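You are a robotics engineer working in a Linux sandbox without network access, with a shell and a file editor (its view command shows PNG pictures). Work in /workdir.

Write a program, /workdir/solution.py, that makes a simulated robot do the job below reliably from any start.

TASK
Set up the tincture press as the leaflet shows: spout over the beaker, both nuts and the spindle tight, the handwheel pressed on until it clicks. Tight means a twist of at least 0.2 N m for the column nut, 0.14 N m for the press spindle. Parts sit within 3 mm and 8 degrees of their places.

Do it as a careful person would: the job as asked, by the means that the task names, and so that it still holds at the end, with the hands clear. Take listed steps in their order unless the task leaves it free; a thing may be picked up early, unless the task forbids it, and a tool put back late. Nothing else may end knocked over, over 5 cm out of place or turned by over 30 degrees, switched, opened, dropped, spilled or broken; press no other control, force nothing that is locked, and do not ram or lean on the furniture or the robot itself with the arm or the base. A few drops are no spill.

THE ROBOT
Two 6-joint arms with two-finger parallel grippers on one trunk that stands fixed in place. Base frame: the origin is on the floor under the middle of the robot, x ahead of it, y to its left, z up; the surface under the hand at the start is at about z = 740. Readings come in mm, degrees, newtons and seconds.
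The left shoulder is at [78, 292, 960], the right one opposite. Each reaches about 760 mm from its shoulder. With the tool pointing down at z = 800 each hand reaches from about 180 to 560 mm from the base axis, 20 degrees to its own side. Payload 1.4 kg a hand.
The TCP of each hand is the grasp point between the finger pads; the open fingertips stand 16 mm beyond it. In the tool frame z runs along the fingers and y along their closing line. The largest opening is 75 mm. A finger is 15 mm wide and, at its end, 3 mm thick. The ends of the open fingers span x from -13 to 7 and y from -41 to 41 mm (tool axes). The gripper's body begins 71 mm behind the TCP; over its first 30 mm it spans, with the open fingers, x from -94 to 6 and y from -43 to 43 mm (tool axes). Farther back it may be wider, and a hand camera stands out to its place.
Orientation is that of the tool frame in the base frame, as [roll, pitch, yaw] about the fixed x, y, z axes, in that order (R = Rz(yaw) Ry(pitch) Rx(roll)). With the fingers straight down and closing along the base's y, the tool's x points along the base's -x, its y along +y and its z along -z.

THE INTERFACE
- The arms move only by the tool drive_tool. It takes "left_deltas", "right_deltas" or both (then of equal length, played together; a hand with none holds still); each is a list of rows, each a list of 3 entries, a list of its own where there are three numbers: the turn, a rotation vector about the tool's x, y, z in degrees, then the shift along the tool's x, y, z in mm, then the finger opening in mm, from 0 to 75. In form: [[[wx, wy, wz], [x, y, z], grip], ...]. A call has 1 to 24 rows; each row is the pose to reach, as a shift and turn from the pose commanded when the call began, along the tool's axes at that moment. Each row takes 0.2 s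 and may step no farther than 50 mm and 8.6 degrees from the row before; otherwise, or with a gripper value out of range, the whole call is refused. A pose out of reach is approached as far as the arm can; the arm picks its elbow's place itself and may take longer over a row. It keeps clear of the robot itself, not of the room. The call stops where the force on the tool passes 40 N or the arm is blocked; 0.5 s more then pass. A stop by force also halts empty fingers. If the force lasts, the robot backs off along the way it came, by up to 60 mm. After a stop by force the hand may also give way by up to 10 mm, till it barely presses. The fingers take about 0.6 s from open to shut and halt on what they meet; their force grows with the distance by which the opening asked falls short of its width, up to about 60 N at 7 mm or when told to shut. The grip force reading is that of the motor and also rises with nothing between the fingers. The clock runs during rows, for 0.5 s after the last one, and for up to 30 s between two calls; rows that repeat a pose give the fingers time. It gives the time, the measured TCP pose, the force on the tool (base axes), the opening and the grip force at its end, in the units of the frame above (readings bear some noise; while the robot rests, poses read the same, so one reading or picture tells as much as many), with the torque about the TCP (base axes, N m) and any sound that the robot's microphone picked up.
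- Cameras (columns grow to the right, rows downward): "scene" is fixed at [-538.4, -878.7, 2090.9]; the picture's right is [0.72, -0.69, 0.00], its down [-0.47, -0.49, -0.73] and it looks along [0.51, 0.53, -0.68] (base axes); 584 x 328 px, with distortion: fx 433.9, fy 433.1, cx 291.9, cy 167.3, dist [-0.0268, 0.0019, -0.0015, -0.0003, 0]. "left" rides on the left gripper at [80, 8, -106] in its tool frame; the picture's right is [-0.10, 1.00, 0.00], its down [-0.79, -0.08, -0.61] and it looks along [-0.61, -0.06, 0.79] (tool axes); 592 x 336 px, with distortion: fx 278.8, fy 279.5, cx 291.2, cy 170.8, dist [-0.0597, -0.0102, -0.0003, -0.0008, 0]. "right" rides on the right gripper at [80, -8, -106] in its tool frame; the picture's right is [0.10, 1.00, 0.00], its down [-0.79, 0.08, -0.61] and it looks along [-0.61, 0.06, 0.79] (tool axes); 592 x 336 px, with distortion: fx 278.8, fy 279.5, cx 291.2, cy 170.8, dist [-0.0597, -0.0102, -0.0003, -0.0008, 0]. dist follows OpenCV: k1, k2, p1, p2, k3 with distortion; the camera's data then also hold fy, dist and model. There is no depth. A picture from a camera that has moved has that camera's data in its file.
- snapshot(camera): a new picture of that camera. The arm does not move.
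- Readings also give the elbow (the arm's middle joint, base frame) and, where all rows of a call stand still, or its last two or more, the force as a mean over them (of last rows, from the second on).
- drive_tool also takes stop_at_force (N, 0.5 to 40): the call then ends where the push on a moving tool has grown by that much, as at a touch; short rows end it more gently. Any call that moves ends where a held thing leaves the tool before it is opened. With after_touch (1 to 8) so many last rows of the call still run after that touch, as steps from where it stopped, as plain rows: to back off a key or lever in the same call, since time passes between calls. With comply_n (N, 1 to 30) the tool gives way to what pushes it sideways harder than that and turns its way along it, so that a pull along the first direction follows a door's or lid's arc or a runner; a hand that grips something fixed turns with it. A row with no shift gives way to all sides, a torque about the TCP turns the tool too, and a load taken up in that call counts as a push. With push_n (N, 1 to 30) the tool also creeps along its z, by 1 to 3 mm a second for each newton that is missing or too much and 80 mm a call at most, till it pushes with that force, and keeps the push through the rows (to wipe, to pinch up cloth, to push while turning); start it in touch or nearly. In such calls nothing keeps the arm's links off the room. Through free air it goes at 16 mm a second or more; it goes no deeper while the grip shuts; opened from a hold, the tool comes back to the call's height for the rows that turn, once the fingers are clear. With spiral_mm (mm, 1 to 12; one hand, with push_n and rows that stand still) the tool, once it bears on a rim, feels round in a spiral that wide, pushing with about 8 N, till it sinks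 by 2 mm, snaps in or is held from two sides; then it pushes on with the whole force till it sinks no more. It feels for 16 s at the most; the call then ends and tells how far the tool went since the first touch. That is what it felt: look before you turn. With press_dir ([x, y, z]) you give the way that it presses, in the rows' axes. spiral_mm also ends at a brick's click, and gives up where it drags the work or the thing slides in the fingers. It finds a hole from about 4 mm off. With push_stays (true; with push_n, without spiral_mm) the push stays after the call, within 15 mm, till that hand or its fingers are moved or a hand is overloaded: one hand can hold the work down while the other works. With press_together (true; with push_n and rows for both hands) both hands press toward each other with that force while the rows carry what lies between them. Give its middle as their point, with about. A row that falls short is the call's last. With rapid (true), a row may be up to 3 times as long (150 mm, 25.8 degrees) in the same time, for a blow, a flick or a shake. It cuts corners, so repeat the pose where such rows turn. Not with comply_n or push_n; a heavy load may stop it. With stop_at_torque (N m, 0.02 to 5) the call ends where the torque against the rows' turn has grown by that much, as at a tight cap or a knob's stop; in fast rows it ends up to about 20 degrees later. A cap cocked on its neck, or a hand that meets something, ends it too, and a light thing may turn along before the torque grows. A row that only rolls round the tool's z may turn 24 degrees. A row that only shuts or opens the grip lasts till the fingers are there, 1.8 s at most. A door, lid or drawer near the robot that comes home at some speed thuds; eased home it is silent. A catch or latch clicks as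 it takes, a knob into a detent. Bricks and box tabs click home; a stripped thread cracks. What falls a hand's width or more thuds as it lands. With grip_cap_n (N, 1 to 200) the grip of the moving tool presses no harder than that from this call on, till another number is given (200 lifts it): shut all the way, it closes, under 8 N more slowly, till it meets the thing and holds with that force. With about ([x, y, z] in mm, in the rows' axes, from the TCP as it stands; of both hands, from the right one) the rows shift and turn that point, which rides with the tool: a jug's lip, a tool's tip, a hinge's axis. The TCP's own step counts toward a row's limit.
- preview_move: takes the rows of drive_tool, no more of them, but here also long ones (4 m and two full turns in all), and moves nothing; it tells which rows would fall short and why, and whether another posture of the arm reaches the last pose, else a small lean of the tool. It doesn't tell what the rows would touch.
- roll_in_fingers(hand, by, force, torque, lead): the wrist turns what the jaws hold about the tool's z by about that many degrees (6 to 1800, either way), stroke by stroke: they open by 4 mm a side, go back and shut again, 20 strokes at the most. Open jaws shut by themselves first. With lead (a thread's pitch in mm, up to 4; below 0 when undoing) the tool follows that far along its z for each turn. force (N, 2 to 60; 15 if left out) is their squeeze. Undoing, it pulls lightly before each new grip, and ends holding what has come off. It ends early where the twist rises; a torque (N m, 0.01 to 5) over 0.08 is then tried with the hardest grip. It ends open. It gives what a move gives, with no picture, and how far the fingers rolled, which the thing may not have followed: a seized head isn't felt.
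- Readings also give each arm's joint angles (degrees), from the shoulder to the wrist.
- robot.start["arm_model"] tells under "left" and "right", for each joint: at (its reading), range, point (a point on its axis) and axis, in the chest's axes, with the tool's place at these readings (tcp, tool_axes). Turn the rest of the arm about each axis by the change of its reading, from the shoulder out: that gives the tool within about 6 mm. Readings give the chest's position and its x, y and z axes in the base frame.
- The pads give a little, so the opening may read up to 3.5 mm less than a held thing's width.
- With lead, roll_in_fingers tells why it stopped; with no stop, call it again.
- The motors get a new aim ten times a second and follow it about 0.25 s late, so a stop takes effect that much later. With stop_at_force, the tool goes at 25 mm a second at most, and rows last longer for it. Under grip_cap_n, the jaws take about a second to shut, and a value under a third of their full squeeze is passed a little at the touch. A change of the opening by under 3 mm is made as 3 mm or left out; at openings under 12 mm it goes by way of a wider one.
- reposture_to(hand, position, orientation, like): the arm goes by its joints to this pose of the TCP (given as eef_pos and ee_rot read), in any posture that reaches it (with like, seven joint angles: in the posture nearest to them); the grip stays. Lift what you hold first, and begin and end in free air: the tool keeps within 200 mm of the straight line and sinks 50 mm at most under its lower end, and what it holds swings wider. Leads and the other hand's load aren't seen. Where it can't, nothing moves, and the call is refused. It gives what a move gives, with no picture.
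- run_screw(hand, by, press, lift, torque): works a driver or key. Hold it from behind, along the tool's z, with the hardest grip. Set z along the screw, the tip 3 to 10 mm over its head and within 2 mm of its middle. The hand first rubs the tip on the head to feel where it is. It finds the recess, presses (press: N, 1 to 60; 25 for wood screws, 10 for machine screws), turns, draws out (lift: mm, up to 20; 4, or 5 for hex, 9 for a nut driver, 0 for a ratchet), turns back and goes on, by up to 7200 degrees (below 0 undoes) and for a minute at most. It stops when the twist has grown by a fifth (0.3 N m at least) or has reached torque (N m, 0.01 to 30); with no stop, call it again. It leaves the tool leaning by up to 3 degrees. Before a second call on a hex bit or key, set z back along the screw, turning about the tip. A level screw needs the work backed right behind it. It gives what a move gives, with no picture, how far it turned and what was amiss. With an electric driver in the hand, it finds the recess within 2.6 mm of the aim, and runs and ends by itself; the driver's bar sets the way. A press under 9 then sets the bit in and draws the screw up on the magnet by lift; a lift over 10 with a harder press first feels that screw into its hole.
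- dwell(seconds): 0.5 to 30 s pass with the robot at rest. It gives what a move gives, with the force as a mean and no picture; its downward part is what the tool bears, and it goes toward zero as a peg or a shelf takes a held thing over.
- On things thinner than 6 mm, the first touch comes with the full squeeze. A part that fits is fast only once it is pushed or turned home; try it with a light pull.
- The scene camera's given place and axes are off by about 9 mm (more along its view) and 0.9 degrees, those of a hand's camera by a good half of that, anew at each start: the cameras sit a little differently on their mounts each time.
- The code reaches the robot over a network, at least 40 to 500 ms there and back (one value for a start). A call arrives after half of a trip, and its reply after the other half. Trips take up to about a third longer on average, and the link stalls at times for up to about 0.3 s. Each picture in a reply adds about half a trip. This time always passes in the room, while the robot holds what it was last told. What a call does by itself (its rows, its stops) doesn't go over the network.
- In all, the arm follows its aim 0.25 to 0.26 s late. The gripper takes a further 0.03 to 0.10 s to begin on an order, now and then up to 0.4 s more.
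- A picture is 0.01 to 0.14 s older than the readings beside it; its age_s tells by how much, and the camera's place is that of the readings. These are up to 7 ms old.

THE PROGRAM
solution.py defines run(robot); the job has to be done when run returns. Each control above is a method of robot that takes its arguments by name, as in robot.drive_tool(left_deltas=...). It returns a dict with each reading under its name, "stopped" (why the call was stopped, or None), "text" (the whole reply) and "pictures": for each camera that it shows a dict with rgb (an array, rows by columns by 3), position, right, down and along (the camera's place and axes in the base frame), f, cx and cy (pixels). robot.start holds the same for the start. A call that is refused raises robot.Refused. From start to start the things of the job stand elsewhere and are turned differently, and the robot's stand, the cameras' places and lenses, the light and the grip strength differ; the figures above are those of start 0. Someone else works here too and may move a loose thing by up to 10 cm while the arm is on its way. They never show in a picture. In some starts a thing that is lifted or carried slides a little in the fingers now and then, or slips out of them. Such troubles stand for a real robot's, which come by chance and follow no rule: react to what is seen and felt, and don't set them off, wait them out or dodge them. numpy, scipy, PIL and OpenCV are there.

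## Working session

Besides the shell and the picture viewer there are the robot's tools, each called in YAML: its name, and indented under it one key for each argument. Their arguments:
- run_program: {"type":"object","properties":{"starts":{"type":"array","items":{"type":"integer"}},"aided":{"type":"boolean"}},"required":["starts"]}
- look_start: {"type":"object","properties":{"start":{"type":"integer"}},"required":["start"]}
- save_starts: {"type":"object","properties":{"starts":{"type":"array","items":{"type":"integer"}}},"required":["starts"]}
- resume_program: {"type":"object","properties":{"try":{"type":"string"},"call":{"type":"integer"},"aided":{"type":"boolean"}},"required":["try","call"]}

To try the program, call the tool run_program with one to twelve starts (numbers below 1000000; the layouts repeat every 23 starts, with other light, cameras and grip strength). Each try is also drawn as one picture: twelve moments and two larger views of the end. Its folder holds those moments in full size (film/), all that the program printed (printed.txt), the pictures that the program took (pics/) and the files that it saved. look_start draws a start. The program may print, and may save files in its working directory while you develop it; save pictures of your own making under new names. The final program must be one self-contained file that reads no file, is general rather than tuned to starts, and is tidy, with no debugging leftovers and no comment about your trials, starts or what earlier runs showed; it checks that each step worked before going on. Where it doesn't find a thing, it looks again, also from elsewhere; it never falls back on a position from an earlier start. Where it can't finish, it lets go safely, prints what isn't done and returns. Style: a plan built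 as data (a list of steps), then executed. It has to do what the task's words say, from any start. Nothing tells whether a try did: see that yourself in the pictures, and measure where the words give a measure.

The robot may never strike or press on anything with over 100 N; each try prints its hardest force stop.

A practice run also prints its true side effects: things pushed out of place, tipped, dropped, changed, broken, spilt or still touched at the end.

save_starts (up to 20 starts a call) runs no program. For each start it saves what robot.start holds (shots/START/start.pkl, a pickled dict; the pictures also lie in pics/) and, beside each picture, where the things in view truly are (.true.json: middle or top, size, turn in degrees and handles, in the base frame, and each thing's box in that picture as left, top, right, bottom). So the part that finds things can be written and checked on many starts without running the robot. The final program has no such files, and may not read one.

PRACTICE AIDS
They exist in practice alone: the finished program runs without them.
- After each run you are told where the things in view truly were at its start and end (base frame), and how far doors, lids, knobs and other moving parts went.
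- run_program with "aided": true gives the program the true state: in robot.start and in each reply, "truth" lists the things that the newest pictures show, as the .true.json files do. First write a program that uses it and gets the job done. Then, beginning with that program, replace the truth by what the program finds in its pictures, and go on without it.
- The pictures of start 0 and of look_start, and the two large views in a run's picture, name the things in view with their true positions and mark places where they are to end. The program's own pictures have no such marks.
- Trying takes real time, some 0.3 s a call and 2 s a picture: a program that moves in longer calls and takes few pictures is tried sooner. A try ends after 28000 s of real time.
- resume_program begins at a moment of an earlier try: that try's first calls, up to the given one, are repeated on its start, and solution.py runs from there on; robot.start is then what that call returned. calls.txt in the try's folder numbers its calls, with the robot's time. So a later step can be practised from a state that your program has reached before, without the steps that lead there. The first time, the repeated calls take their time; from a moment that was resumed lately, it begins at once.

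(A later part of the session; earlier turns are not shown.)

```bash
cd /workdir; cat src/c_vision.py src/d_belief.py
```

```text
# ---------------------------------------------------------------- pictures

def picture_pose(picture):
    return pose(np.c_[picture["right"], picture["down"], picture["along"]], picture["position"])


def screw_motion(x):
    return pose(rot(x[3:]), x[:3])


@dataclass(eq=False)
class Stance:
    """An arm at rest: its joints as read, and by how much they truly differ just now."""
    arm: object
    joints: np.ndarray
    opening: float
    play: np.ndarray = field(default_factory=lambda: np.zeros(6))

    def nudge(self, step):
        self.play = self.play + step

    def true_joints(self):
        return self.joints + self.arm.offset + self.play

    def tool(self):
        return forward(self.arm.side, self.true_joints())

    def hulls(self):
        """Convex pieces of the arm's links and of its hand, in the base frame."""
        points, _, tool = chain(self.arm.side, self.true_joints())
        cube = grid(*[(-1.0, 1.0)] * 3)
        links = [np.vstack([a + cube * r, b + cube * r]) for a, b, r in zip(points[1:4], points[2:5], (56, 44, 36))]
        own = gripper_hulls(self.arm.side, self.opening) + [grid([-94, 6], [-48, 48], [-170, -71]),
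                                                            grid([0, 95], [-22, 22], [-130, -92])]
        return links, [apply(tool, hull) for hull in own]


@dataclass(eq=False)
class Mount:
    """A camera's pose on its gripper."""
    local: np.ndarray

    def nudge(self, step):
        self.local = self.local @ screw_motion(step)


@dataclass(eq=False)
class Thing:
    """A part. `local` is its pose on its parent: the table (None), another thing, or an arm."""
    kind: str
    local: np.ndarray
    parent: object = None
    support: float = 0.0

    def nudge(self, step):
        self.local = self.local @ pose(p=self.shape.middle) @ screw_motion(step) @ pose(p=-self.shape.middle)

    @property
    def shape(self):
        return SHAPES[self.kind]

    @property
    def pose(self):
        return self.local if self.parent is None else self.parent.pose @ self.local

    @property
    def position(self):
        return self.pose[:3, 3]

    @property
    def middle(self):
        return apply(self.pose, self.shape.middle)

    @property
    def skin(self):
        return apply(self.pose, self.shape.skin)


class View:
    """A picture from a hand's camera."""

    def __init__(self, picture, stance):
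        self.stance, self.arm, self.rgb = stance, stance.arm, picture["rgb"]
        self.image = cv2.GaussianBlur(self.rgb.astype(np.float32), (0, 0), 0.6)
        self.focal = np.array([picture["f"], picture.get("fy", picture["f"])])
        self.centre = np.array([picture["cx"], picture["cy"]])
        self.lens = picture.get("dist", [0.0] * 5)
        self.size = np.array(self.rgb.shape[1::-1])
        self.covered = np.zeros(self.rgb.shape[:2], np.uint8)
        self.edge_maps = {}

    def camera(self):
        return self.stance.tool() @ self.arm.mount.local

    def project(self, points):
        """Pixels of points given in the camera's frame."""
        z = np.maximum(points[..., 2], 1.0)
        x, y = points[..., 0] / z, points[..., 1] / z
        r = np.minimum(x * x + y * y, 2.4)
        k1, k2, p1, p2, k3 = self.lens
        gain = 1 + r * (k1 + r * (k2 + r * k3))
        return np.stack([x * gain + 2 * p1 * x * y + p2 * (r + 2 * x * x),
                         y * gain + p1 * (r + 2 * y * y) + 2 * p2 * x * y], -1) * self.focal + self.centre

    def pixels(self, points):
        return self.project(apply(inverse(self.camera()), points))

    def cover_robot(self, other):
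        """Marks what the gripper and the arms hide."""
        self.covered[:] = 0
        to_camera = inverse(self.camera())
        hulls = [apply(self.stance.tool(), hull) for hull in gripper_hulls(self.arm.side, self.stance.opening)]
        hulls += self.stance.hulls()[0][:1] + sum(other.hulls(), [])
        hulls += [grid([100, 162], [y, y + 50], [850, 895]) for y in range(-450, 450, 50)]
        for hull in hulls:
            points = apply(to_camera, hull)
            ahead, behind = points[points[:, 2] > 10, None], points[points[:, 2] <= 10]
            if len(ahead):
                cuts = behind + (ahead - behind) * (10 - behind[:, 2:]) / (ahead - behind)[..., 2:]
                corners = self.project(np.vstack([*ahead, *cuts])).round().astype(np.int32)
                cv2.fillConvexPoly(self.covered, cv2.convexHull(corners), 1)
        self.covered = cv2.dilate(self.covered, np.ones((7, 7), np.uint8))

    def depths(self, things):
        """Per pixel, about how far away it shows a tall piece of one of the things."""
        depth = np.full(self.covered.shape, 9999, np.float32)
        for thing in things:
            for solid in thing.shape.solids:
                world = apply(thing.pose, np.vstack(solid.skin()))
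                points = apply(inverse(self.camera()), world)
                if world[:, 2].max() > TABLE + 45 and points[:, 2].min() > 10:
                    cv2.fillConvexPoly(depth, cv2.convexHull(self.project(points).astype(np.int32)), norm(points).mean())
        return cv2.erode(depth, np.ones((9, 9), np.uint8))

    def index(self, uv):
        ij = np.clip(uv + 0.5, 0, self.size - 1).astype(int)
        return ij[..., 1], ij[..., 0]

    def shows(self, uv):
        return (uv > 3).all(-1) & (uv < self.size - 4).all(-1) & (self.covered[self.index(uv)] == 0)

    def sample(self, uv, image=None):
        image = self.image if image is None else image
        found = cv2.remap(image, uv.reshape(len(uv), -1, 2).astype(np.float32), None, cv2.INTER_LINEAR,
                          borderMode=cv2.BORDER_REPLICATE)
        return found.reshape(uv.shape[:-1] + image.shape[2:])

    def linearise(self, to_camera, points, directions):
        """Pixels of edge points, the edges' normals, and how the pixels move with the points."""
        local = apply(to_camera, points)
        uv = self.project(local)
        moves = (self.project(local[:, None] + 0.05 * to_camera[:3, :3].T) - uv[:, None]) / 0.05
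        along = unit(np.einsum("nik,ni->nk", moves, directions))
        return uv, along[:, ::-1] * [1, -1], moves

    def find_edges(self, uv, normals, wire, reach):
        """How far along its normal each edge lies from where it is expected, and how clear it is."""
        steps = np.arange(-reach - 2, reach + 2.01, 0.5)
        along = normals[:, ::-1] * [1, -1]
        profile = self.sample(uv[:, None, None] + steps[:, None, None] * normals[:, None, None]
                              + np.array([-1.5, 0, 1.5])[:, None] * along[:, None, None]).mean(2)
        step_edge = norm(profile[:, 5:-3] - profile[:, 3:-5])
        line = 0.6 * norm(profile[:, 4:-4] - (profile[:, 8:] + profile[:, :-8]) / 2)
        strength, steps = np.where(wire[:, None], line, step_edge), steps[4:-4]
        peak = np.zeros(strength.shape, bool)
        peak[:, 1:-1] = (strength[:, 1:-1] >= strength[:, :-2]) & (strength[:, 1:-1] > strength[:, 2:])
        best = np.clip((np.sqrt(strength) * peak * np.exp(-(steps / reach) ** 2)).argmax(1), 1, len(steps) - 2)
        rows = np.arange(len(best))
        a, b, c = strength[rows, best - 1], strength[rows, best], strength[rows, best + 1]
        shift = steps[best] + 0.25 * (a - c) / np.minimum(a - 2 * b + c, -1e-6) * peak[rows, best]
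        return shift, np.clip((b / (3 + 0.05 * profile.mean((1, 2))) - 0.7) / 1.5, 0, 1) * peak[rows, best]

    def edge_score(self, uv, normals, blur):
        """How much the picture looks like an edge with that normal near those pixels, up to 1."""
        if blur not in self.edge_maps:
            smooth = cv2.GaussianBlur(self.image, (0, 0), 0.7)
            level = 8 * (2 + 0.04 * cv2.GaussianBlur(smooth.mean(2), (0, 0), 3))
            gx, gy = cv2.Sobel(smooth, -1, 1, 0), cv2.Sobel(smooth, -1, 0, 1)
            xx, xy, yy = ((a * b).sum(2) / level ** 2 for a, b in ((gx, gx), (gx, gy), (gy, gy)))
            power = [xx * c * c + 2 * xy * c * s + yy * s * s for c, s, _ in heading(np.arange(8) * 22.5).tolist()]
            maps = np.array([p / (1 + p) for p in power], np.float32)
            maps = (maps - 0.8 * np.roll(maps, 4, 0)) * (self.covered == 0)
            maps = np.array([cv2.GaussianBlur(m, (0, 0), blur) for m in maps])
            maps[:, [0, -1]] = maps[:, :, [0, -1]] = 0
            self.edge_maps[blur] = (maps * 120).astype(np.int8)
        sector = np.round(np.arctan2(normals[..., 1], normals[..., 0]) * 8 / math.pi).astype(int) % 8
        return self.edge_maps[blur][(sector, *self.index(uv))] / np.float32(120)

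    def outline(self, thing, others=()):
        """The edges of a thing that this view should show, in the thing's own frame."""
        camera, T = self.camera(), thing.pose
        eye = camera[:3, 3]
        points, directions, wire = thing.shape.outline(apply(inverse(T), eye))
        world = apply(T, points)
        local = apply(inverse(camera), world)
        seen = (local[:, 2] > 30) & self.shows(self.project(local))
        sight = thing.middle - eye
        for other in [thing] + [other for other in others if other is not thing]:
            to_other = other.middle - eye
            aside = norm(to_other - sight * np.clip(to_other @ sight / (sight @ sight), 0, 1))
            if seen.any() and aside < thing.shape.radius + other.shape.radius:
                to_local = inverse(other.pose)
                seen[seen] = ~other.shape.hides(apply(to_local, eye), apply(to_local, world[seen]))
        return points[seen], directions[seen], wire[seen]


def find_mount(views, nominal):
    """Where the camera truly sits on the gripper, from the outline of the fingers."""
    side = views[0].arm.side
    mirror = [1, SIGN[side], 1]

    def finger_points(view):
        lines = [(line.reshape(2, 3) + [0, np.sign(line[4]) * view.stance.opening / 2, 0]) * mirror
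                 for line in FINGER_EDGES]
        return (np.concatenate(c) for c in zip(*[segment(a, b, norm(b - a) / 14.5) for a, b in lines]))

    def mount(x):
        return pose(rot(x[3:]) @ nominal[:3, :3], nominal[:3, 3] + x[:3])

    shifts = grid(span(14, 1), span(10, 1), span(14, 1))
    score = np.zeros(len(shifts))
    for view in views[:3]:
        points, directions = (column[::2] for column in finger_points(view))
        normals = view.linearise(inverse(nominal), points, directions)[1]
        uv = view.project(apply(inverse(nominal), points - shifts[:, None]))
        grey = np.log(view.image.mean(2) + 15)
        contrast = view.sample(uv + 2 * normals, grey) - view.sample(uv - 2 * normals, grey)
        score += np.clip(contrast * SIGN[side] * np.repeat(FINGER_DARK_SIDE, 7), -0.6, 0.6).mean(1)
    x = np.r_[shifts[score.argmax()], 0, 0, 0]
    prior = np.array([5, 4, 5, 0.3, 0.3, 0.3]) ** -2.0
    for reach in (4, 3, 2, 2, 2):
        H, b = np.diag(prior), -prior * x
        for view in views:
            points, directions = finger_points(view)
            uv, normals, moves = view.linearise(inverse(mount(x)), points, directions)
            shift, clear = view.find_edges(uv, normals, np.zeros(len(uv), bool), reach)
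            slope = np.einsum("nik,nk->ni", moves, normals)
            J = -np.c_[slope, np.radians(np.cross(points - mount(x)[:3, 3], slope))]
            weight = clear * view.shows(uv) / (1 + (shift / (0.2 * reach)) ** 2) * 8 / len(views)
            H, b = H + J.T @ (J * weight[:, None]), b + J.T @ (weight * shift)
        x = x + np.linalg.solve(H, b)
    return mount(x)


# ---------------------------------------------------------------- what is known, and how well

PLAY = np.array([0.22, 0.2, 0.25, 0.3, 0.35, 0.25])


def doubt_on_table(kind, size):
    """The spread of a part's pose, in mm and degrees along its own axes, where it lies on the table."""
    return size * np.array([0.1, 1, 1, 1, 0.1, 0.1] if kind == "spindle" else [1, 1, 0.01, 0.01, 0.01, 0.8])


def offset_prior(side):
    """The joints' true angles differ from the readings in ways that turn the hand more than they shift it."""
    q = np.array([0.0, 16, 82, 82, 90, 0])
    J = twists(side, q, forward(side, q)[:3, 3]) / np.array([3, 3, 3, 2, 1.7, 3])[:, None]
    return inverse(J.T @ J)


def frame_twists(T, origin, about):
    """Per mm and degree along a frame's own axes: the shift of a point riding on it, and its turn."""
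    R = T[:3, :3]
    return np.block([[R, np.radians(np.cross(R.T, about - origin)).T], [0 * R, R]])


class Belief:
    """A Kalman filter over the arms' errors and the things' poses, with six unknowns for each."""

    def __init__(self):
        self.keys, self.P, self.things = [], np.zeros((0, 0)), []

    def block(self, key):
        first = 6 * self.keys.index(key)
        return slice(first, first + 6)

    def reset(self, key, spread):
        """Starts afresh on a key, with a covariance or six standard deviations."""
        self.forget(key)
        self.keys.append(key)
        self.P = block_diag(self.P, spread if np.ndim(spread) == 2 else np.diag(np.square(spread)))

    def forget(self, key):
        if key in self.keys:
            self.P = np.delete(np.delete(self.P, self.block(key), 0), self.block(key), 1)
            self.keys.remove(key)

    def loosen(self, key, spread, kept=1.0):
        block = self.block(key)
        self.P[block] *= kept
        self.P[:, block] *= kept
        self.P[block, block] += np.diag(np.square(spread))

    def follow(self, old, new):
        """The play in an arm's joints changes as it moves."""
        moved = norm(new.joints - old.joints)
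        kept = math.exp(-moved / 60) * (1 - 0.3 * min(moved, 1))
        new.play = old.play * kept
        self.keys[self.keys.index(old)] = new
        self.loosen(new, PLAY * math.sqrt(1 - kept ** 2), kept)

    def put(self, thing, parent, local, spread):
        thing.parent, thing.local = parent, local
        self.reset(thing, spread)
        if thing not in self.things:
            self.things.append(thing)

    @contextlib.contextmanager
    def recalling(self, views):
        """Lets pictures be used that were taken from earlier stances."""
        earlier = {view.stance for view in views} - set(self.keys)
        for stance in earlier:
            self.reset(stance, PLAY)
        yield
        for stance in earlier:
            self.forget(stance)

    def saved(self, *more):
        return self.P.copy(), self.keys[:], self.things[:], [(key, dict(vars(key))) for key in (*self.keys, *more)]

    def restore(self, saved):
        P, self.keys[:], self.things[:], states = saved
        self.P = P.copy()
        for key, state in states:
            vars(key).update(state)

    def nudge(self, step):
        for key, part in zip(self.keys, step.reshape(-1, 6)):
            key.nudge(part)

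    def influence(self, owner, about):
        """How each unknown shifts and turns a thing, a view or a stance at a point."""
        M = np.zeros((6, len(self.P)))
        if isinstance(owner, Thing):
            M[:, self.block(owner)] = frame_twists(owner.pose, owner.middle, about)
            M += self.influence(getattr(owner.parent, "stance", owner.parent), about)
        elif isinstance(owner, View):
            M[:, self.block(owner.arm.mount)] = frame_twists(owner.camera(), owner.camera()[:3, 3], about)
            M += self.influence(owner.stance, about)
        elif owner is not None:
            M[:, self.block(owner)] = M[:, self.block(owner.arm)] = twists(owner.arm.side, owner.true_joints(), about)
        return M

    def relation(self, view, thing):
        return self.influence(thing, thing.middle) - self.influence(view, thing.middle)

    def seek(self, view, thing, budget):
        """The likeliest change of the unknowns that brings the thing's outline near edges, and its score."""
        points, directions, _ = view.outline(thing, self.things)
        if len(points) < 14:
            return 0.0, np.zeros(len(self.P))
        T, every, M = thing.pose, 1 + len(points) // 130, self.relation(view, thing)
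        world = apply(T, points[::every])
        uv, normals, moves = view.linearise(inverse(view.camera()), world, directions[::every] @ T[:3, :3].T)
        moves = np.concatenate([moves, np.radians(np.cross((world - thing.middle)[..., None], moves, axis=1))], 1)
        root = np.linalg.cholesky(M @ self.P @ M.T + np.diag([0.3, 0.3, 0.3, 0.01, 0.01, 0.01]))
        _, sizes, axes = np.linalg.svd(np.einsum("nik,nk->ni", moves, normals) @ root, full_matrices=False)
        reach, step = 3.5 * sizes / math.sqrt(len(uv)), 1.0
        while np.prod(1 + 2 * np.floor(reach / step)) > budget:
            step *= 1.1
        trials = grid(*[span(3.5, 3.5 * step / r) for r in reach + 1e-9])
        trials = trials[norm(trials) < 4.5]
        motions = (trials @ axes @ root.T).astype(np.float32)
        shifts = np.tensordot(motions, moves.astype(np.float32), (1, 1))
        score = view.edge_score(uv.astype(np.float32) + shifts, normals, 1.0 if step < 1.7 else 2.0).mean(1)
        score *= 1 - 0.012 * np.square(trials).sum(1)
        return score.max(), self.P @ M.T @ np.linalg.solve(root @ root.T, motions[score.argmax()])

    def match(self, view, thing, needed=0.4, guesses=None):
        """Lays the thing's outline on a picture's edges. Keeps the result where enough of it is met; tells how much."""
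        before, tried = thing.local, []
        for thing.local in [before] if guesses is None else guesses:
            tried.append((*self.seek(view, thing, 12000 if guesses is None else 3000), thing.local))
        score, x, thing.local = max(tried, key=lambda entry: entry[0])
        if score <= 0:
            thing.local = before
            return 0.0
        self.nudge(x)
        for k, reach in enumerate((3, 3, 2, 2)):
            if k in (0, 2):
                outline = view.outline(thing, self.things)
            if len(outline[0]) < 8:
                support = 0.0
                break
            H, b, met = self.evidence(view, thing, *outline, reach)
            M = self.relation(view, thing)
            gain = self.P @ M.T @ inverse(np.eye(6) + H @ M @ self.P @ M.T)
            step = gain @ (b + H @ M @ x) - x
            self.nudge(step)
            x += step
            support = met / max(len(outline[0]), 24)
        if support < needed:
            self.nudge(-x)
            thing.local = before
        else:
            P = self.P - gain @ H @ M @ self.P
            self.P = (P + P.T) / 2
        return support

    def let_slip(self, thing, amount=1.0):
        """A held thing may have slid and swung between the pads."""
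        B = inverse(frame_twists(thing.local, apply(thing.local, thing.shape.middle), np.zeros(3)))
        block = self.block(thing)
        self.P[block, block] += amount ** 2 * B @ np.diag(np.square([0.6, 0.1, 0.6, 0.3, 1.5, 0.3])) @ B.T

    @staticmethod
    def evidence(view, thing, points, directions, wire, reach):
        """What a picture's edges say about a shift and turn of the thing, allowing for flaws of its model."""
        T, about, camera = thing.pose, thing.middle, view.camera()
        world = apply(T, points)
        uv, normals, moves = view.linearise(inverse(camera), world, directions @ T[:3, :3].T)
        shift, clear = view.find_edges(uv, normals, wire, reach)
        slope = np.einsum("nik,nk->ni", moves, normals)
        J = np.c_[slope, np.radians(np.cross(world - about, slope))]
        weight = clear / (1 + (shift / (0.3 * reach)) ** 2) * 3 / math.sqrt(1 + len(points) / 60)
        H, b = J.T @ (J * weight[:, None]), J.T @ (weight * shift)
        sight = about - camera[:3, 3]
        blur = 0.1 + 0.0004 * norm(sight)
        flaws = block_diag(blur ** 2 * (np.eye(3) + np.outer(sight, sight) / thing.shape.radius ** 2 / 2),
                           (40 * blur / thing.shape.radius) ** 2 * np.eye(3))
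        damping = inverse(np.eye(6) + H @ flaws)
        return damping @ H, damping @ b, np.count_nonzero((clear > 0.2) & (np.abs(shift) < 1.2))
```

```bash
cd /workdir; cat src/e_arms.py; sed -n 1,150p src/f_planning.py
```

```text
# ---------------------------------------------------------------- the arms

STICTION = np.array([0.5, 1.2, 1.05, 1.15, 0.78, 0.72])
DRAG = np.array([0.25, 0.7, 0.65, 0.7, 0.5, 0.5])
SAG = np.array([0, 0.15, 0.15, 0, 0, 0])
STIFFNESS = np.radians([80.0, 80, 80, 10, 10, 10])
ROWS = 24


class Setback(Exception):
    """A step did not turn out as meant."""


class Stop(Setback):
    """The robot ended a move early."""


class Link:
    """The robot, with a clock that tells how long each call took and a count of the clicks heard."""

    def __init__(self, robot):
        self.robot, self.start = robot, robot.start
        self.lead, self.took = robot.start["time_s"] - time.process_time(), 0.0
        self.clicks = 0

    def call(self, name, **arguments):
        began = time.process_time() + self.lead
        try:
            reply = getattr(self.robot, name)(**arguments)
        except self.robot.Refused as refusal:
            raise Setback(f"{name} was refused: {refusal}") from None
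        if "time_s" in reply:
            self.lead, self.took = reply["time_s"] - time.process_time(), reply["time_s"] - began
        self.clicks += any("heard" in line and ("snap" in line or "click" in line) for line in reply["text"].split("\n"))
        return reply


def read_joints(reply, side):
    R = Rotation.from_euler("xyz", reply[side + "_ee_rot"], degrees=True).as_matrix()
    return solve(side, pose(R, reply[side + "_eef_pos"]))


def row_length(A, B, shift, turn):
    angle = np.degrees(np.arccos(np.clip(((A[..., :3, :3] * B[..., :3, :3]).sum((-1, -2)) - 1) / 2, -1, 1)))
    return np.maximum(norm(A[..., :3, 3] - B[..., :3, 3]) / shift, angle / turn)


class Arm:
    """One arm. Poses given to it are true ones; it allows for its joints' offsets and friction."""

    def __init__(self, robot, side, belief):
        self.robot, self.side, self.belief = robot, side, belief
        self.offset, self.droop = np.zeros(6), np.zeros(6)
        self.stance = Stance(self, read_joints(robot.start, side), robot.start[side + "_opening"])
        self.aim, self.grip = self.stance.joints, 75.0
        self.nominal = inverse(self.stance.tool()) @ picture_pose(robot.start["pictures"][side])
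        self.mount = Mount(self.nominal)
        self.other = self.held = self.table_tone = None
        belief.reset(self, offset_prior(side))
        belief.reset(self.stance, PLAY)
        belief.reset(self.mount, (0.5, 0.5, 0.7, 0.3, 0.3, 0.3))

    def nudge(self, step):
        self.offset = self.offset + step

    @property
    def pose(self):
        return self.stance.tool()

    @property
    def joints(self):
        return self.stance.joints

    @property
    def opening(self):
        return self.stance.opening

    @property
    def sag(self):
        """How far the joints rest beyond their aims, under the arm's weight and its load's."""
        if self.held is None:
            return SAG + self.droop
        middle = apply(self.held.local, self.held.shape.middle)
        return SAG + self.droop + self.strain(self.joints, middle, -UP * HANDLING[self.held.kind].weight)

    @property
    def friction(self):
        """The shoulder's friction grows with the reach."""
        reach = norm(self.pose[:2, 3] - shoulder(self.side)[:2])
        return np.array([1, 0.55 + reach / 900, 1, 1, 1, 1])

    def take_in(self, reply):
        old, self.stance = self.stance, Stance(self, read_joints(reply, self.side), reply[self.side + "_opening"])
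        self.belief.follow(old, self.stance)

    def joints_for(self, T):
        q = solve(self.side, T)
        if np.min(slack(q)) < -5:
            raise Setback("a pose is out of reach")
        return q - self.offset - self.stance.play

    def regain(self, q):
        """Gives the arm a known aim."""
        T = forward(self.side, q)
        self.take_in(self.robot.call(
            "reposture_to", hand=self.side, position=T[:3, 3].tolist(),
            orientation=Rotation.from_matrix(T[:3, :3]).as_euler("xyz", degrees=True).tolist()))
        self.aim = q

    def pace(self, waypoints, shift=45.0, turn=8.0):
        """Joint angles row by row along waypoints, easing in and out."""
        fine = np.vstack([waypoints[0]] + [np.linspace(a, b, 2 + int(np.abs(b - a).max() / 3))[1:]
                                           for a, b in zip(waypoints, waypoints[1:])])
        poses = forward(self.side, fine)
        covered = np.r_[0, np.cumsum(row_length(poses[:-1], poses[1:], shift, turn) + 1e-6)]
        steps = np.ones(math.ceil(covered[-1]) + (covered[-1] > 2))
        if covered[-1] > 2:
            steps[[0, -1]] = 0.5
        marks = np.cumsum(steps) / steps.sum() * covered[-1]
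        return list(np.array([np.interp(marks, covered, column) for column in fine.T]).T)

    def line(self, poses, shift=20.0, turn=8.0):
        """Rows that take the tool along straight lines through the poses."""
        path = [self.pose]
        for B in poses:
            A, n = path[-1], 1 + int(row_length(path[-1], B, 15, 4))
            path += [between(A, B, (k + 1) / n) for k in range(n)]
        return self.pace(self.joints_for(np.array(path)), shift, turn)

    def led(self, rows):
        """Rows whose aims lead each moving joint by its friction."""
        rates = np.diff([self.joints] + rows, axis=0)
        return list(rows - self.sag + DRAG * self.friction * np.clip(rates / 0.15, -1, 1))

    def shaken(self, q, size=1.6, rows=12):
        """Rows that shake the joints less and less, so that friction holds none of them off its aim."""
        swings = np.linspace(size, 0.7, rows) * np.cos(np.arange(rows) * math.pi / 2)
        return list(q - self.sag + np.outer(np.r_[swings, 0], STICTION * self.friction * [1, 1, -1, 1, 1, 1]))

    def strain(self, q, tip, force):
        """How far the aim must lie beyond the soft joints for a point of the tool to give a force (N)."""
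        J = twists(self.side, q + self.offset, apply(forward(self.side, q + self.offset), tip))
        return np.degrees(J[:3]).T @ force / 1000 / STIFFNESS

    def run(self, rows, grips=None, **options):
        """Plays rows of joint angles, with an opening for each or one for all."""
        drive({self: (rows, grips)}, **options)

    def glide(self, *poses, speed=20.0, grip=None):
        rows = self.led(self.line(poses, speed))
        self.run(rows + rows[-1:], grip)

    def settle(self, *poses, speed=20.0, size=1.6, grip=None):
        """Goes to a pose in free air as exactly as the arm can, and learns how it droops there."""
        rows = self.line(poses, speed)
        self.run(self.led(rows) + self.shaken(rows[-1], size), grip)
        miss = self.joints - rows[-1]
        if np.abs(miss).max() < 0.8:
            self.droop = np.clip(self.droop + 0.5 * miss, -0.5, 0.5)

    def bear(self, poses, tip, force, speed=4.0, shake=0.0):
        """Goes through poses while a point of the tool gives a force; at the end it may shake."""
        rows = [q + self.strain(q, tip, force) for q in self.line(poses, speed)]
        led = self.led(rows)
        self.run(led + (self.shaken(rows[-1], shake) if shake else led[-1:]))

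    def relax(self):
        """Takes the strain off the joints where they stand."""
        self.run(list(np.linspace(self.aim, self.joints - self.sag, 3)[1:]))

    def jaws(self, opening, rows=4, **options):
        self.run([self.aim] * rows, opening, **options)

    def look(self):
        picture = self.robot.call("snapshot", camera=self.side)["pictures"][self.side]
        self.stance.joints = solve(self.side, picture_pose(picture) @ inverse(self.nominal))
        view = View(picture, self.stance)
        view.cover_robot(self.other.stance)
        return view


def drive(moves, **options):
    """Plays rows for one arm or both."""
    plans = {}
    for arm, (rows, grips) in moves.items():
        grips = np.broadcast_to(arm.grip if grips is None else grips, len(rows))
        plan, last = [], arm.aim
        for q, grip in zip(rows, grips):
            q = np.clip(q, LOW + 0.3, HIGH - 0.3)
            n = max(1, math.ceil(row_length(forward(arm.side, last), forward(arm.side, q), 49, 8.5)))
            n += n > 1
            plan += [(last + (q - last) * (k + 1) / n, float(np.clip(grip, 0, 75))) for k in range(n)]
            last = q
        plans[arm] = plan
    count = max(map(len, plans.values()))
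    for first in range(0, count, ROWS):
        deltas = {}
        for arm, plan in plans.items():
            part = (plan + plan[-1:] * (count - len(plan)))[first:first + ROWS]
            back = inverse(forward(arm.side, arm.aim))
            steps = [(back @ forward(arm.side, q), grip) for q, grip in part]
            deltas[arm.side + "_deltas"] = [[rotvec(D[:3, :3]).tolist(), D[:3, 3].tolist(), grip] for D, grip in steps]
            arm.aim, arm.grip = part[-1]
        reply = arm.robot.call("drive_tool", **deltas, **options)
        for arm in plans:
            arm.take_in(reply)
        if reply["stopped"]:
            for arm in plans:
                arm.aim = arm.joints
            raise Stop(reply["stopped"])
        if arm.robot.took < 0.2 * len(part) + 0.3:
            for arm in plans:
                arm.regain(arm.joints)
            raise Setback("the arm held back from the robot's body")


# ---------------------------------------------------------------- grips

ANY_TURN = np.arange(0, 360, 7.5)
PAD = np.array([[7.0, 0, -10], [7, 0, 16], [-8, 0, 16], [-29, 0, -10]])
PITCHES = np.arange(-20.0, 61, 5)


def pinch(tip_height, rise, pitches=PITCHES, at=(0.0, 0.0), yaw=0.0):
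    """Hand poses with the tips at a height and the pads' middle, `rise` higher, on a vertical line."""
    hands = hand_pose(np.zeros(3), 0, pitches)
    rim = apply(hands, np.vstack([np.linspace(a, b, 60) for a, b in zip(PAD, np.roll(PAD, 1, 0))]))
    lowest = rim[..., 2].min(1)
    across = np.ma.masked_where(np.abs(rim[..., 2] - lowest[:, None] - rise) > 0.5, rim[..., 0])
    places = np.c_[-(across.min(1) + across.max(1)).data / 2, 0 * lowest, tip_height - lowest]
    return pose(rot_z(yaw), [*at, 0]) @ shifted(hands, places)


def pokes(point, yaws, pitches, rolls):
    """Hand poses that rest the tips of the shut fingers on a point."""
    yaw, pitch, roll = grid(yaws, pitches, rolls).T
    hands = hand_pose(np.zeros(3), yaw, pitch) @ pose(rot_z(roll))
    tips = apply(hands, grid([-8.0, 7], [-3, 3], [16]))
    low = tips[..., 2] < tips[..., 2].min(1, keepdims=True) + 0.5
    return shifted(hands, point - (tips * low[..., None]).sum(1) / low.sum(1, keepdims=True))


def backed_off(T, by):
    """Hand poses drawn back and up, so that what was between the fingers stays in view."""
    return shifted(T, by * unit(0.5 * UP - T[..., :3, 2]))


@dataclass
class Handling:
    """How a kind of part is held: hand poses in its frame, and the turns that leave it looking the same."""
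    grips: np.ndarray
    width: float
    force: float = 30.0
    weight: float = 0.4
    turns: tuple = tuple(ANY_TURN)
    gap: float = 20.0
    release: float = 10.0

    @property
    def wide(self):
        return min(75, self.width + self.gap)

    @property
    def loose(self):
        return min(75, self.width + self.release)

    @property
    def spins(self):
        return pose(rot_z(np.array(self.turns, float)))


HANDLING = {
    "beaker": Handling(pinch(18, 8), 40, force=15),
    "pan": Handling(np.vstack([pinch(7, 7, PITCHES[::2], 37.3 * heading(a)[:2], a + way)
                               for a in range(-45, 226, 15) for way in (90, -90)]), 1.5, turns=(0,), gap=22, release=13),
    "plate": Handling(pinch(2.5, 4), 53, gap=18, release=5),
    "basket": Handling(pinch(45, 8), 58, force=20, gap=17),
    "herb": Handling(pinch(34, 5), 48, force=6, weight=0.2),
    "piston": Handling(pinch(15, 6), 21.6),
    "block": Handling(pinch(6, 8), 44),
    "bar": Handling(pinch(3, 7), 30, force=60, weight=2.5, turns=(0, 180)),
    "nut": Handling(pinch(3, 6), 28, force=60, weight=0.5, release=12),
    "spindle": Handling(np.vstack([hand_pose(67.5 * UP, yaw, way * np.arange(30.0, 141, 7.5)) @ pose(p=[2, 0, -8])
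                                   for yaw, way in ((0, 1), (180, -1))]), 26, force=60, weight=1.1, release=12),
    "wheel": Handling(pinch(5, 7), 57, force=60, gap=18),
}


def likenesses(kind, T):
    """The poses in which a part looks as it does in T."""
    return T @ HANDLING[kind].spins if kind in HANDLING and tilt_of(T) < 45 else T[None]


# ---------------------------------------------------------------- the table from above

CELL = 4.0
CELLS = grid(np.arange(130, 860, CELL), span(860, CELL)).reshape(-1, len(span(860, CELL)), 2)


def reach_of(side, points):
    return norm(points[..., :2] - shoulder(side)[:2])


def apart_from(points):
    """A map of the cells' distances from the convex hull of some points; inside it they are negative."""
    mask = np.zeros(CELLS.shape[:2], np.uint8)
    corners = (points[:, :2] - CELLS[0, 0])[:, ::-1] / CELL
    cv2.fillConvexPoly(mask, cv2.convexHull((16 * corners).astype(np.int32)), 1, shift=4)
    return CELL * (cv2.distanceTransform(1 - mask, cv2.DIST_L2, 5) - cv2.distanceTransform(mask, cv2.DIST_L2, 5))


def on_map(values, points):
    cells = np.clip((points[..., :2] - CELLS[0, 0]) / CELL + 0.5, 0, np.array(values.shape) - 1).astype(int)
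    return values[cells[..., 0], cells[..., 1]]


def foot_of(thing):
    """Points of the thing's own frame that outline it from above."""
    return thing.shape.skin[thing.shape.skin[:, 2] < (100 if thing.kind == "spindle" else 16)]


def drawn(shape, T, point, by):
    """The pose of a part that trails behind one of its points when that is drawn over the table."""
    at = apply(T, point)
    lever = (at - apply(T, shape.middle)) * [1, 1, 0]
    turn = np.cross(lever, by)[..., 2] / ((0.75 * shape.radius) ** 2 + norm(lever) ** 2)
    return shifted(turned(T, np.degrees(turn), at), by)


# ---------------------------------------------------------------- free postures and paths

def awkwardness(side, *stages):
    """How near each candidate comes to the limits of the arm. A stage holds one hand pose for each."""
    postures = [solve(side, hands) for hands in stages]
    least = np.min([slack(q) for q in postures], 0)
    return np.where(least > 4, 3 * np.exp(-np.maximum(least, 0) / 6) + ((postures[0][..., 4] - 90) / 70) ** 2, np.inf)


class Room:
    """Judges postures and paths by their distance from the things, the table and the robot itself."""

    def __init__(self, things):
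        self.things, self.beyond, self.off_table = things, np.zeros((200, 200)), None

    def mark_free(self):
        """The table surely reaches as far as the parts; unknown furniture may stand anywhere but before them."""
        self.off_table = apart_from(np.vstack([thing.skin for thing in self.things]))
        unknown = np.ones((200, 200), np.uint8)
        for thing in self.things:
            for side in SIGN if abs(thing.position[1]) < 150 else ["left" if thing.position[1] > 0 else "right"]:
                corners = np.vstack([thing.skin[:, :2], shoulder(side)[:2], [0, 0]])
                cv2.fillConvexPoly(unknown, cv2.convexHull((corners[:, ::-1] / 10 + [100, 50]).astype(np.int32)), 0)
        self.beyond = 10 * cv2.distanceTransform(unknown, cv2.DIST_L2, 3)

    def outside(self, points):
        cells = np.clip(points[..., :2] / 10 + [50, 100], 0, 199).astype(int)
        return self.beyond[cells[..., 0], cells[..., 1]]

    def standing(self, but):
        return [thing for thing in self.things if thing.parent is None and thing is not but]

    @staticmethod
    def gaps(points, radii, shape, T):
        """Per posture, the least distance of the balls from a shape."""
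```

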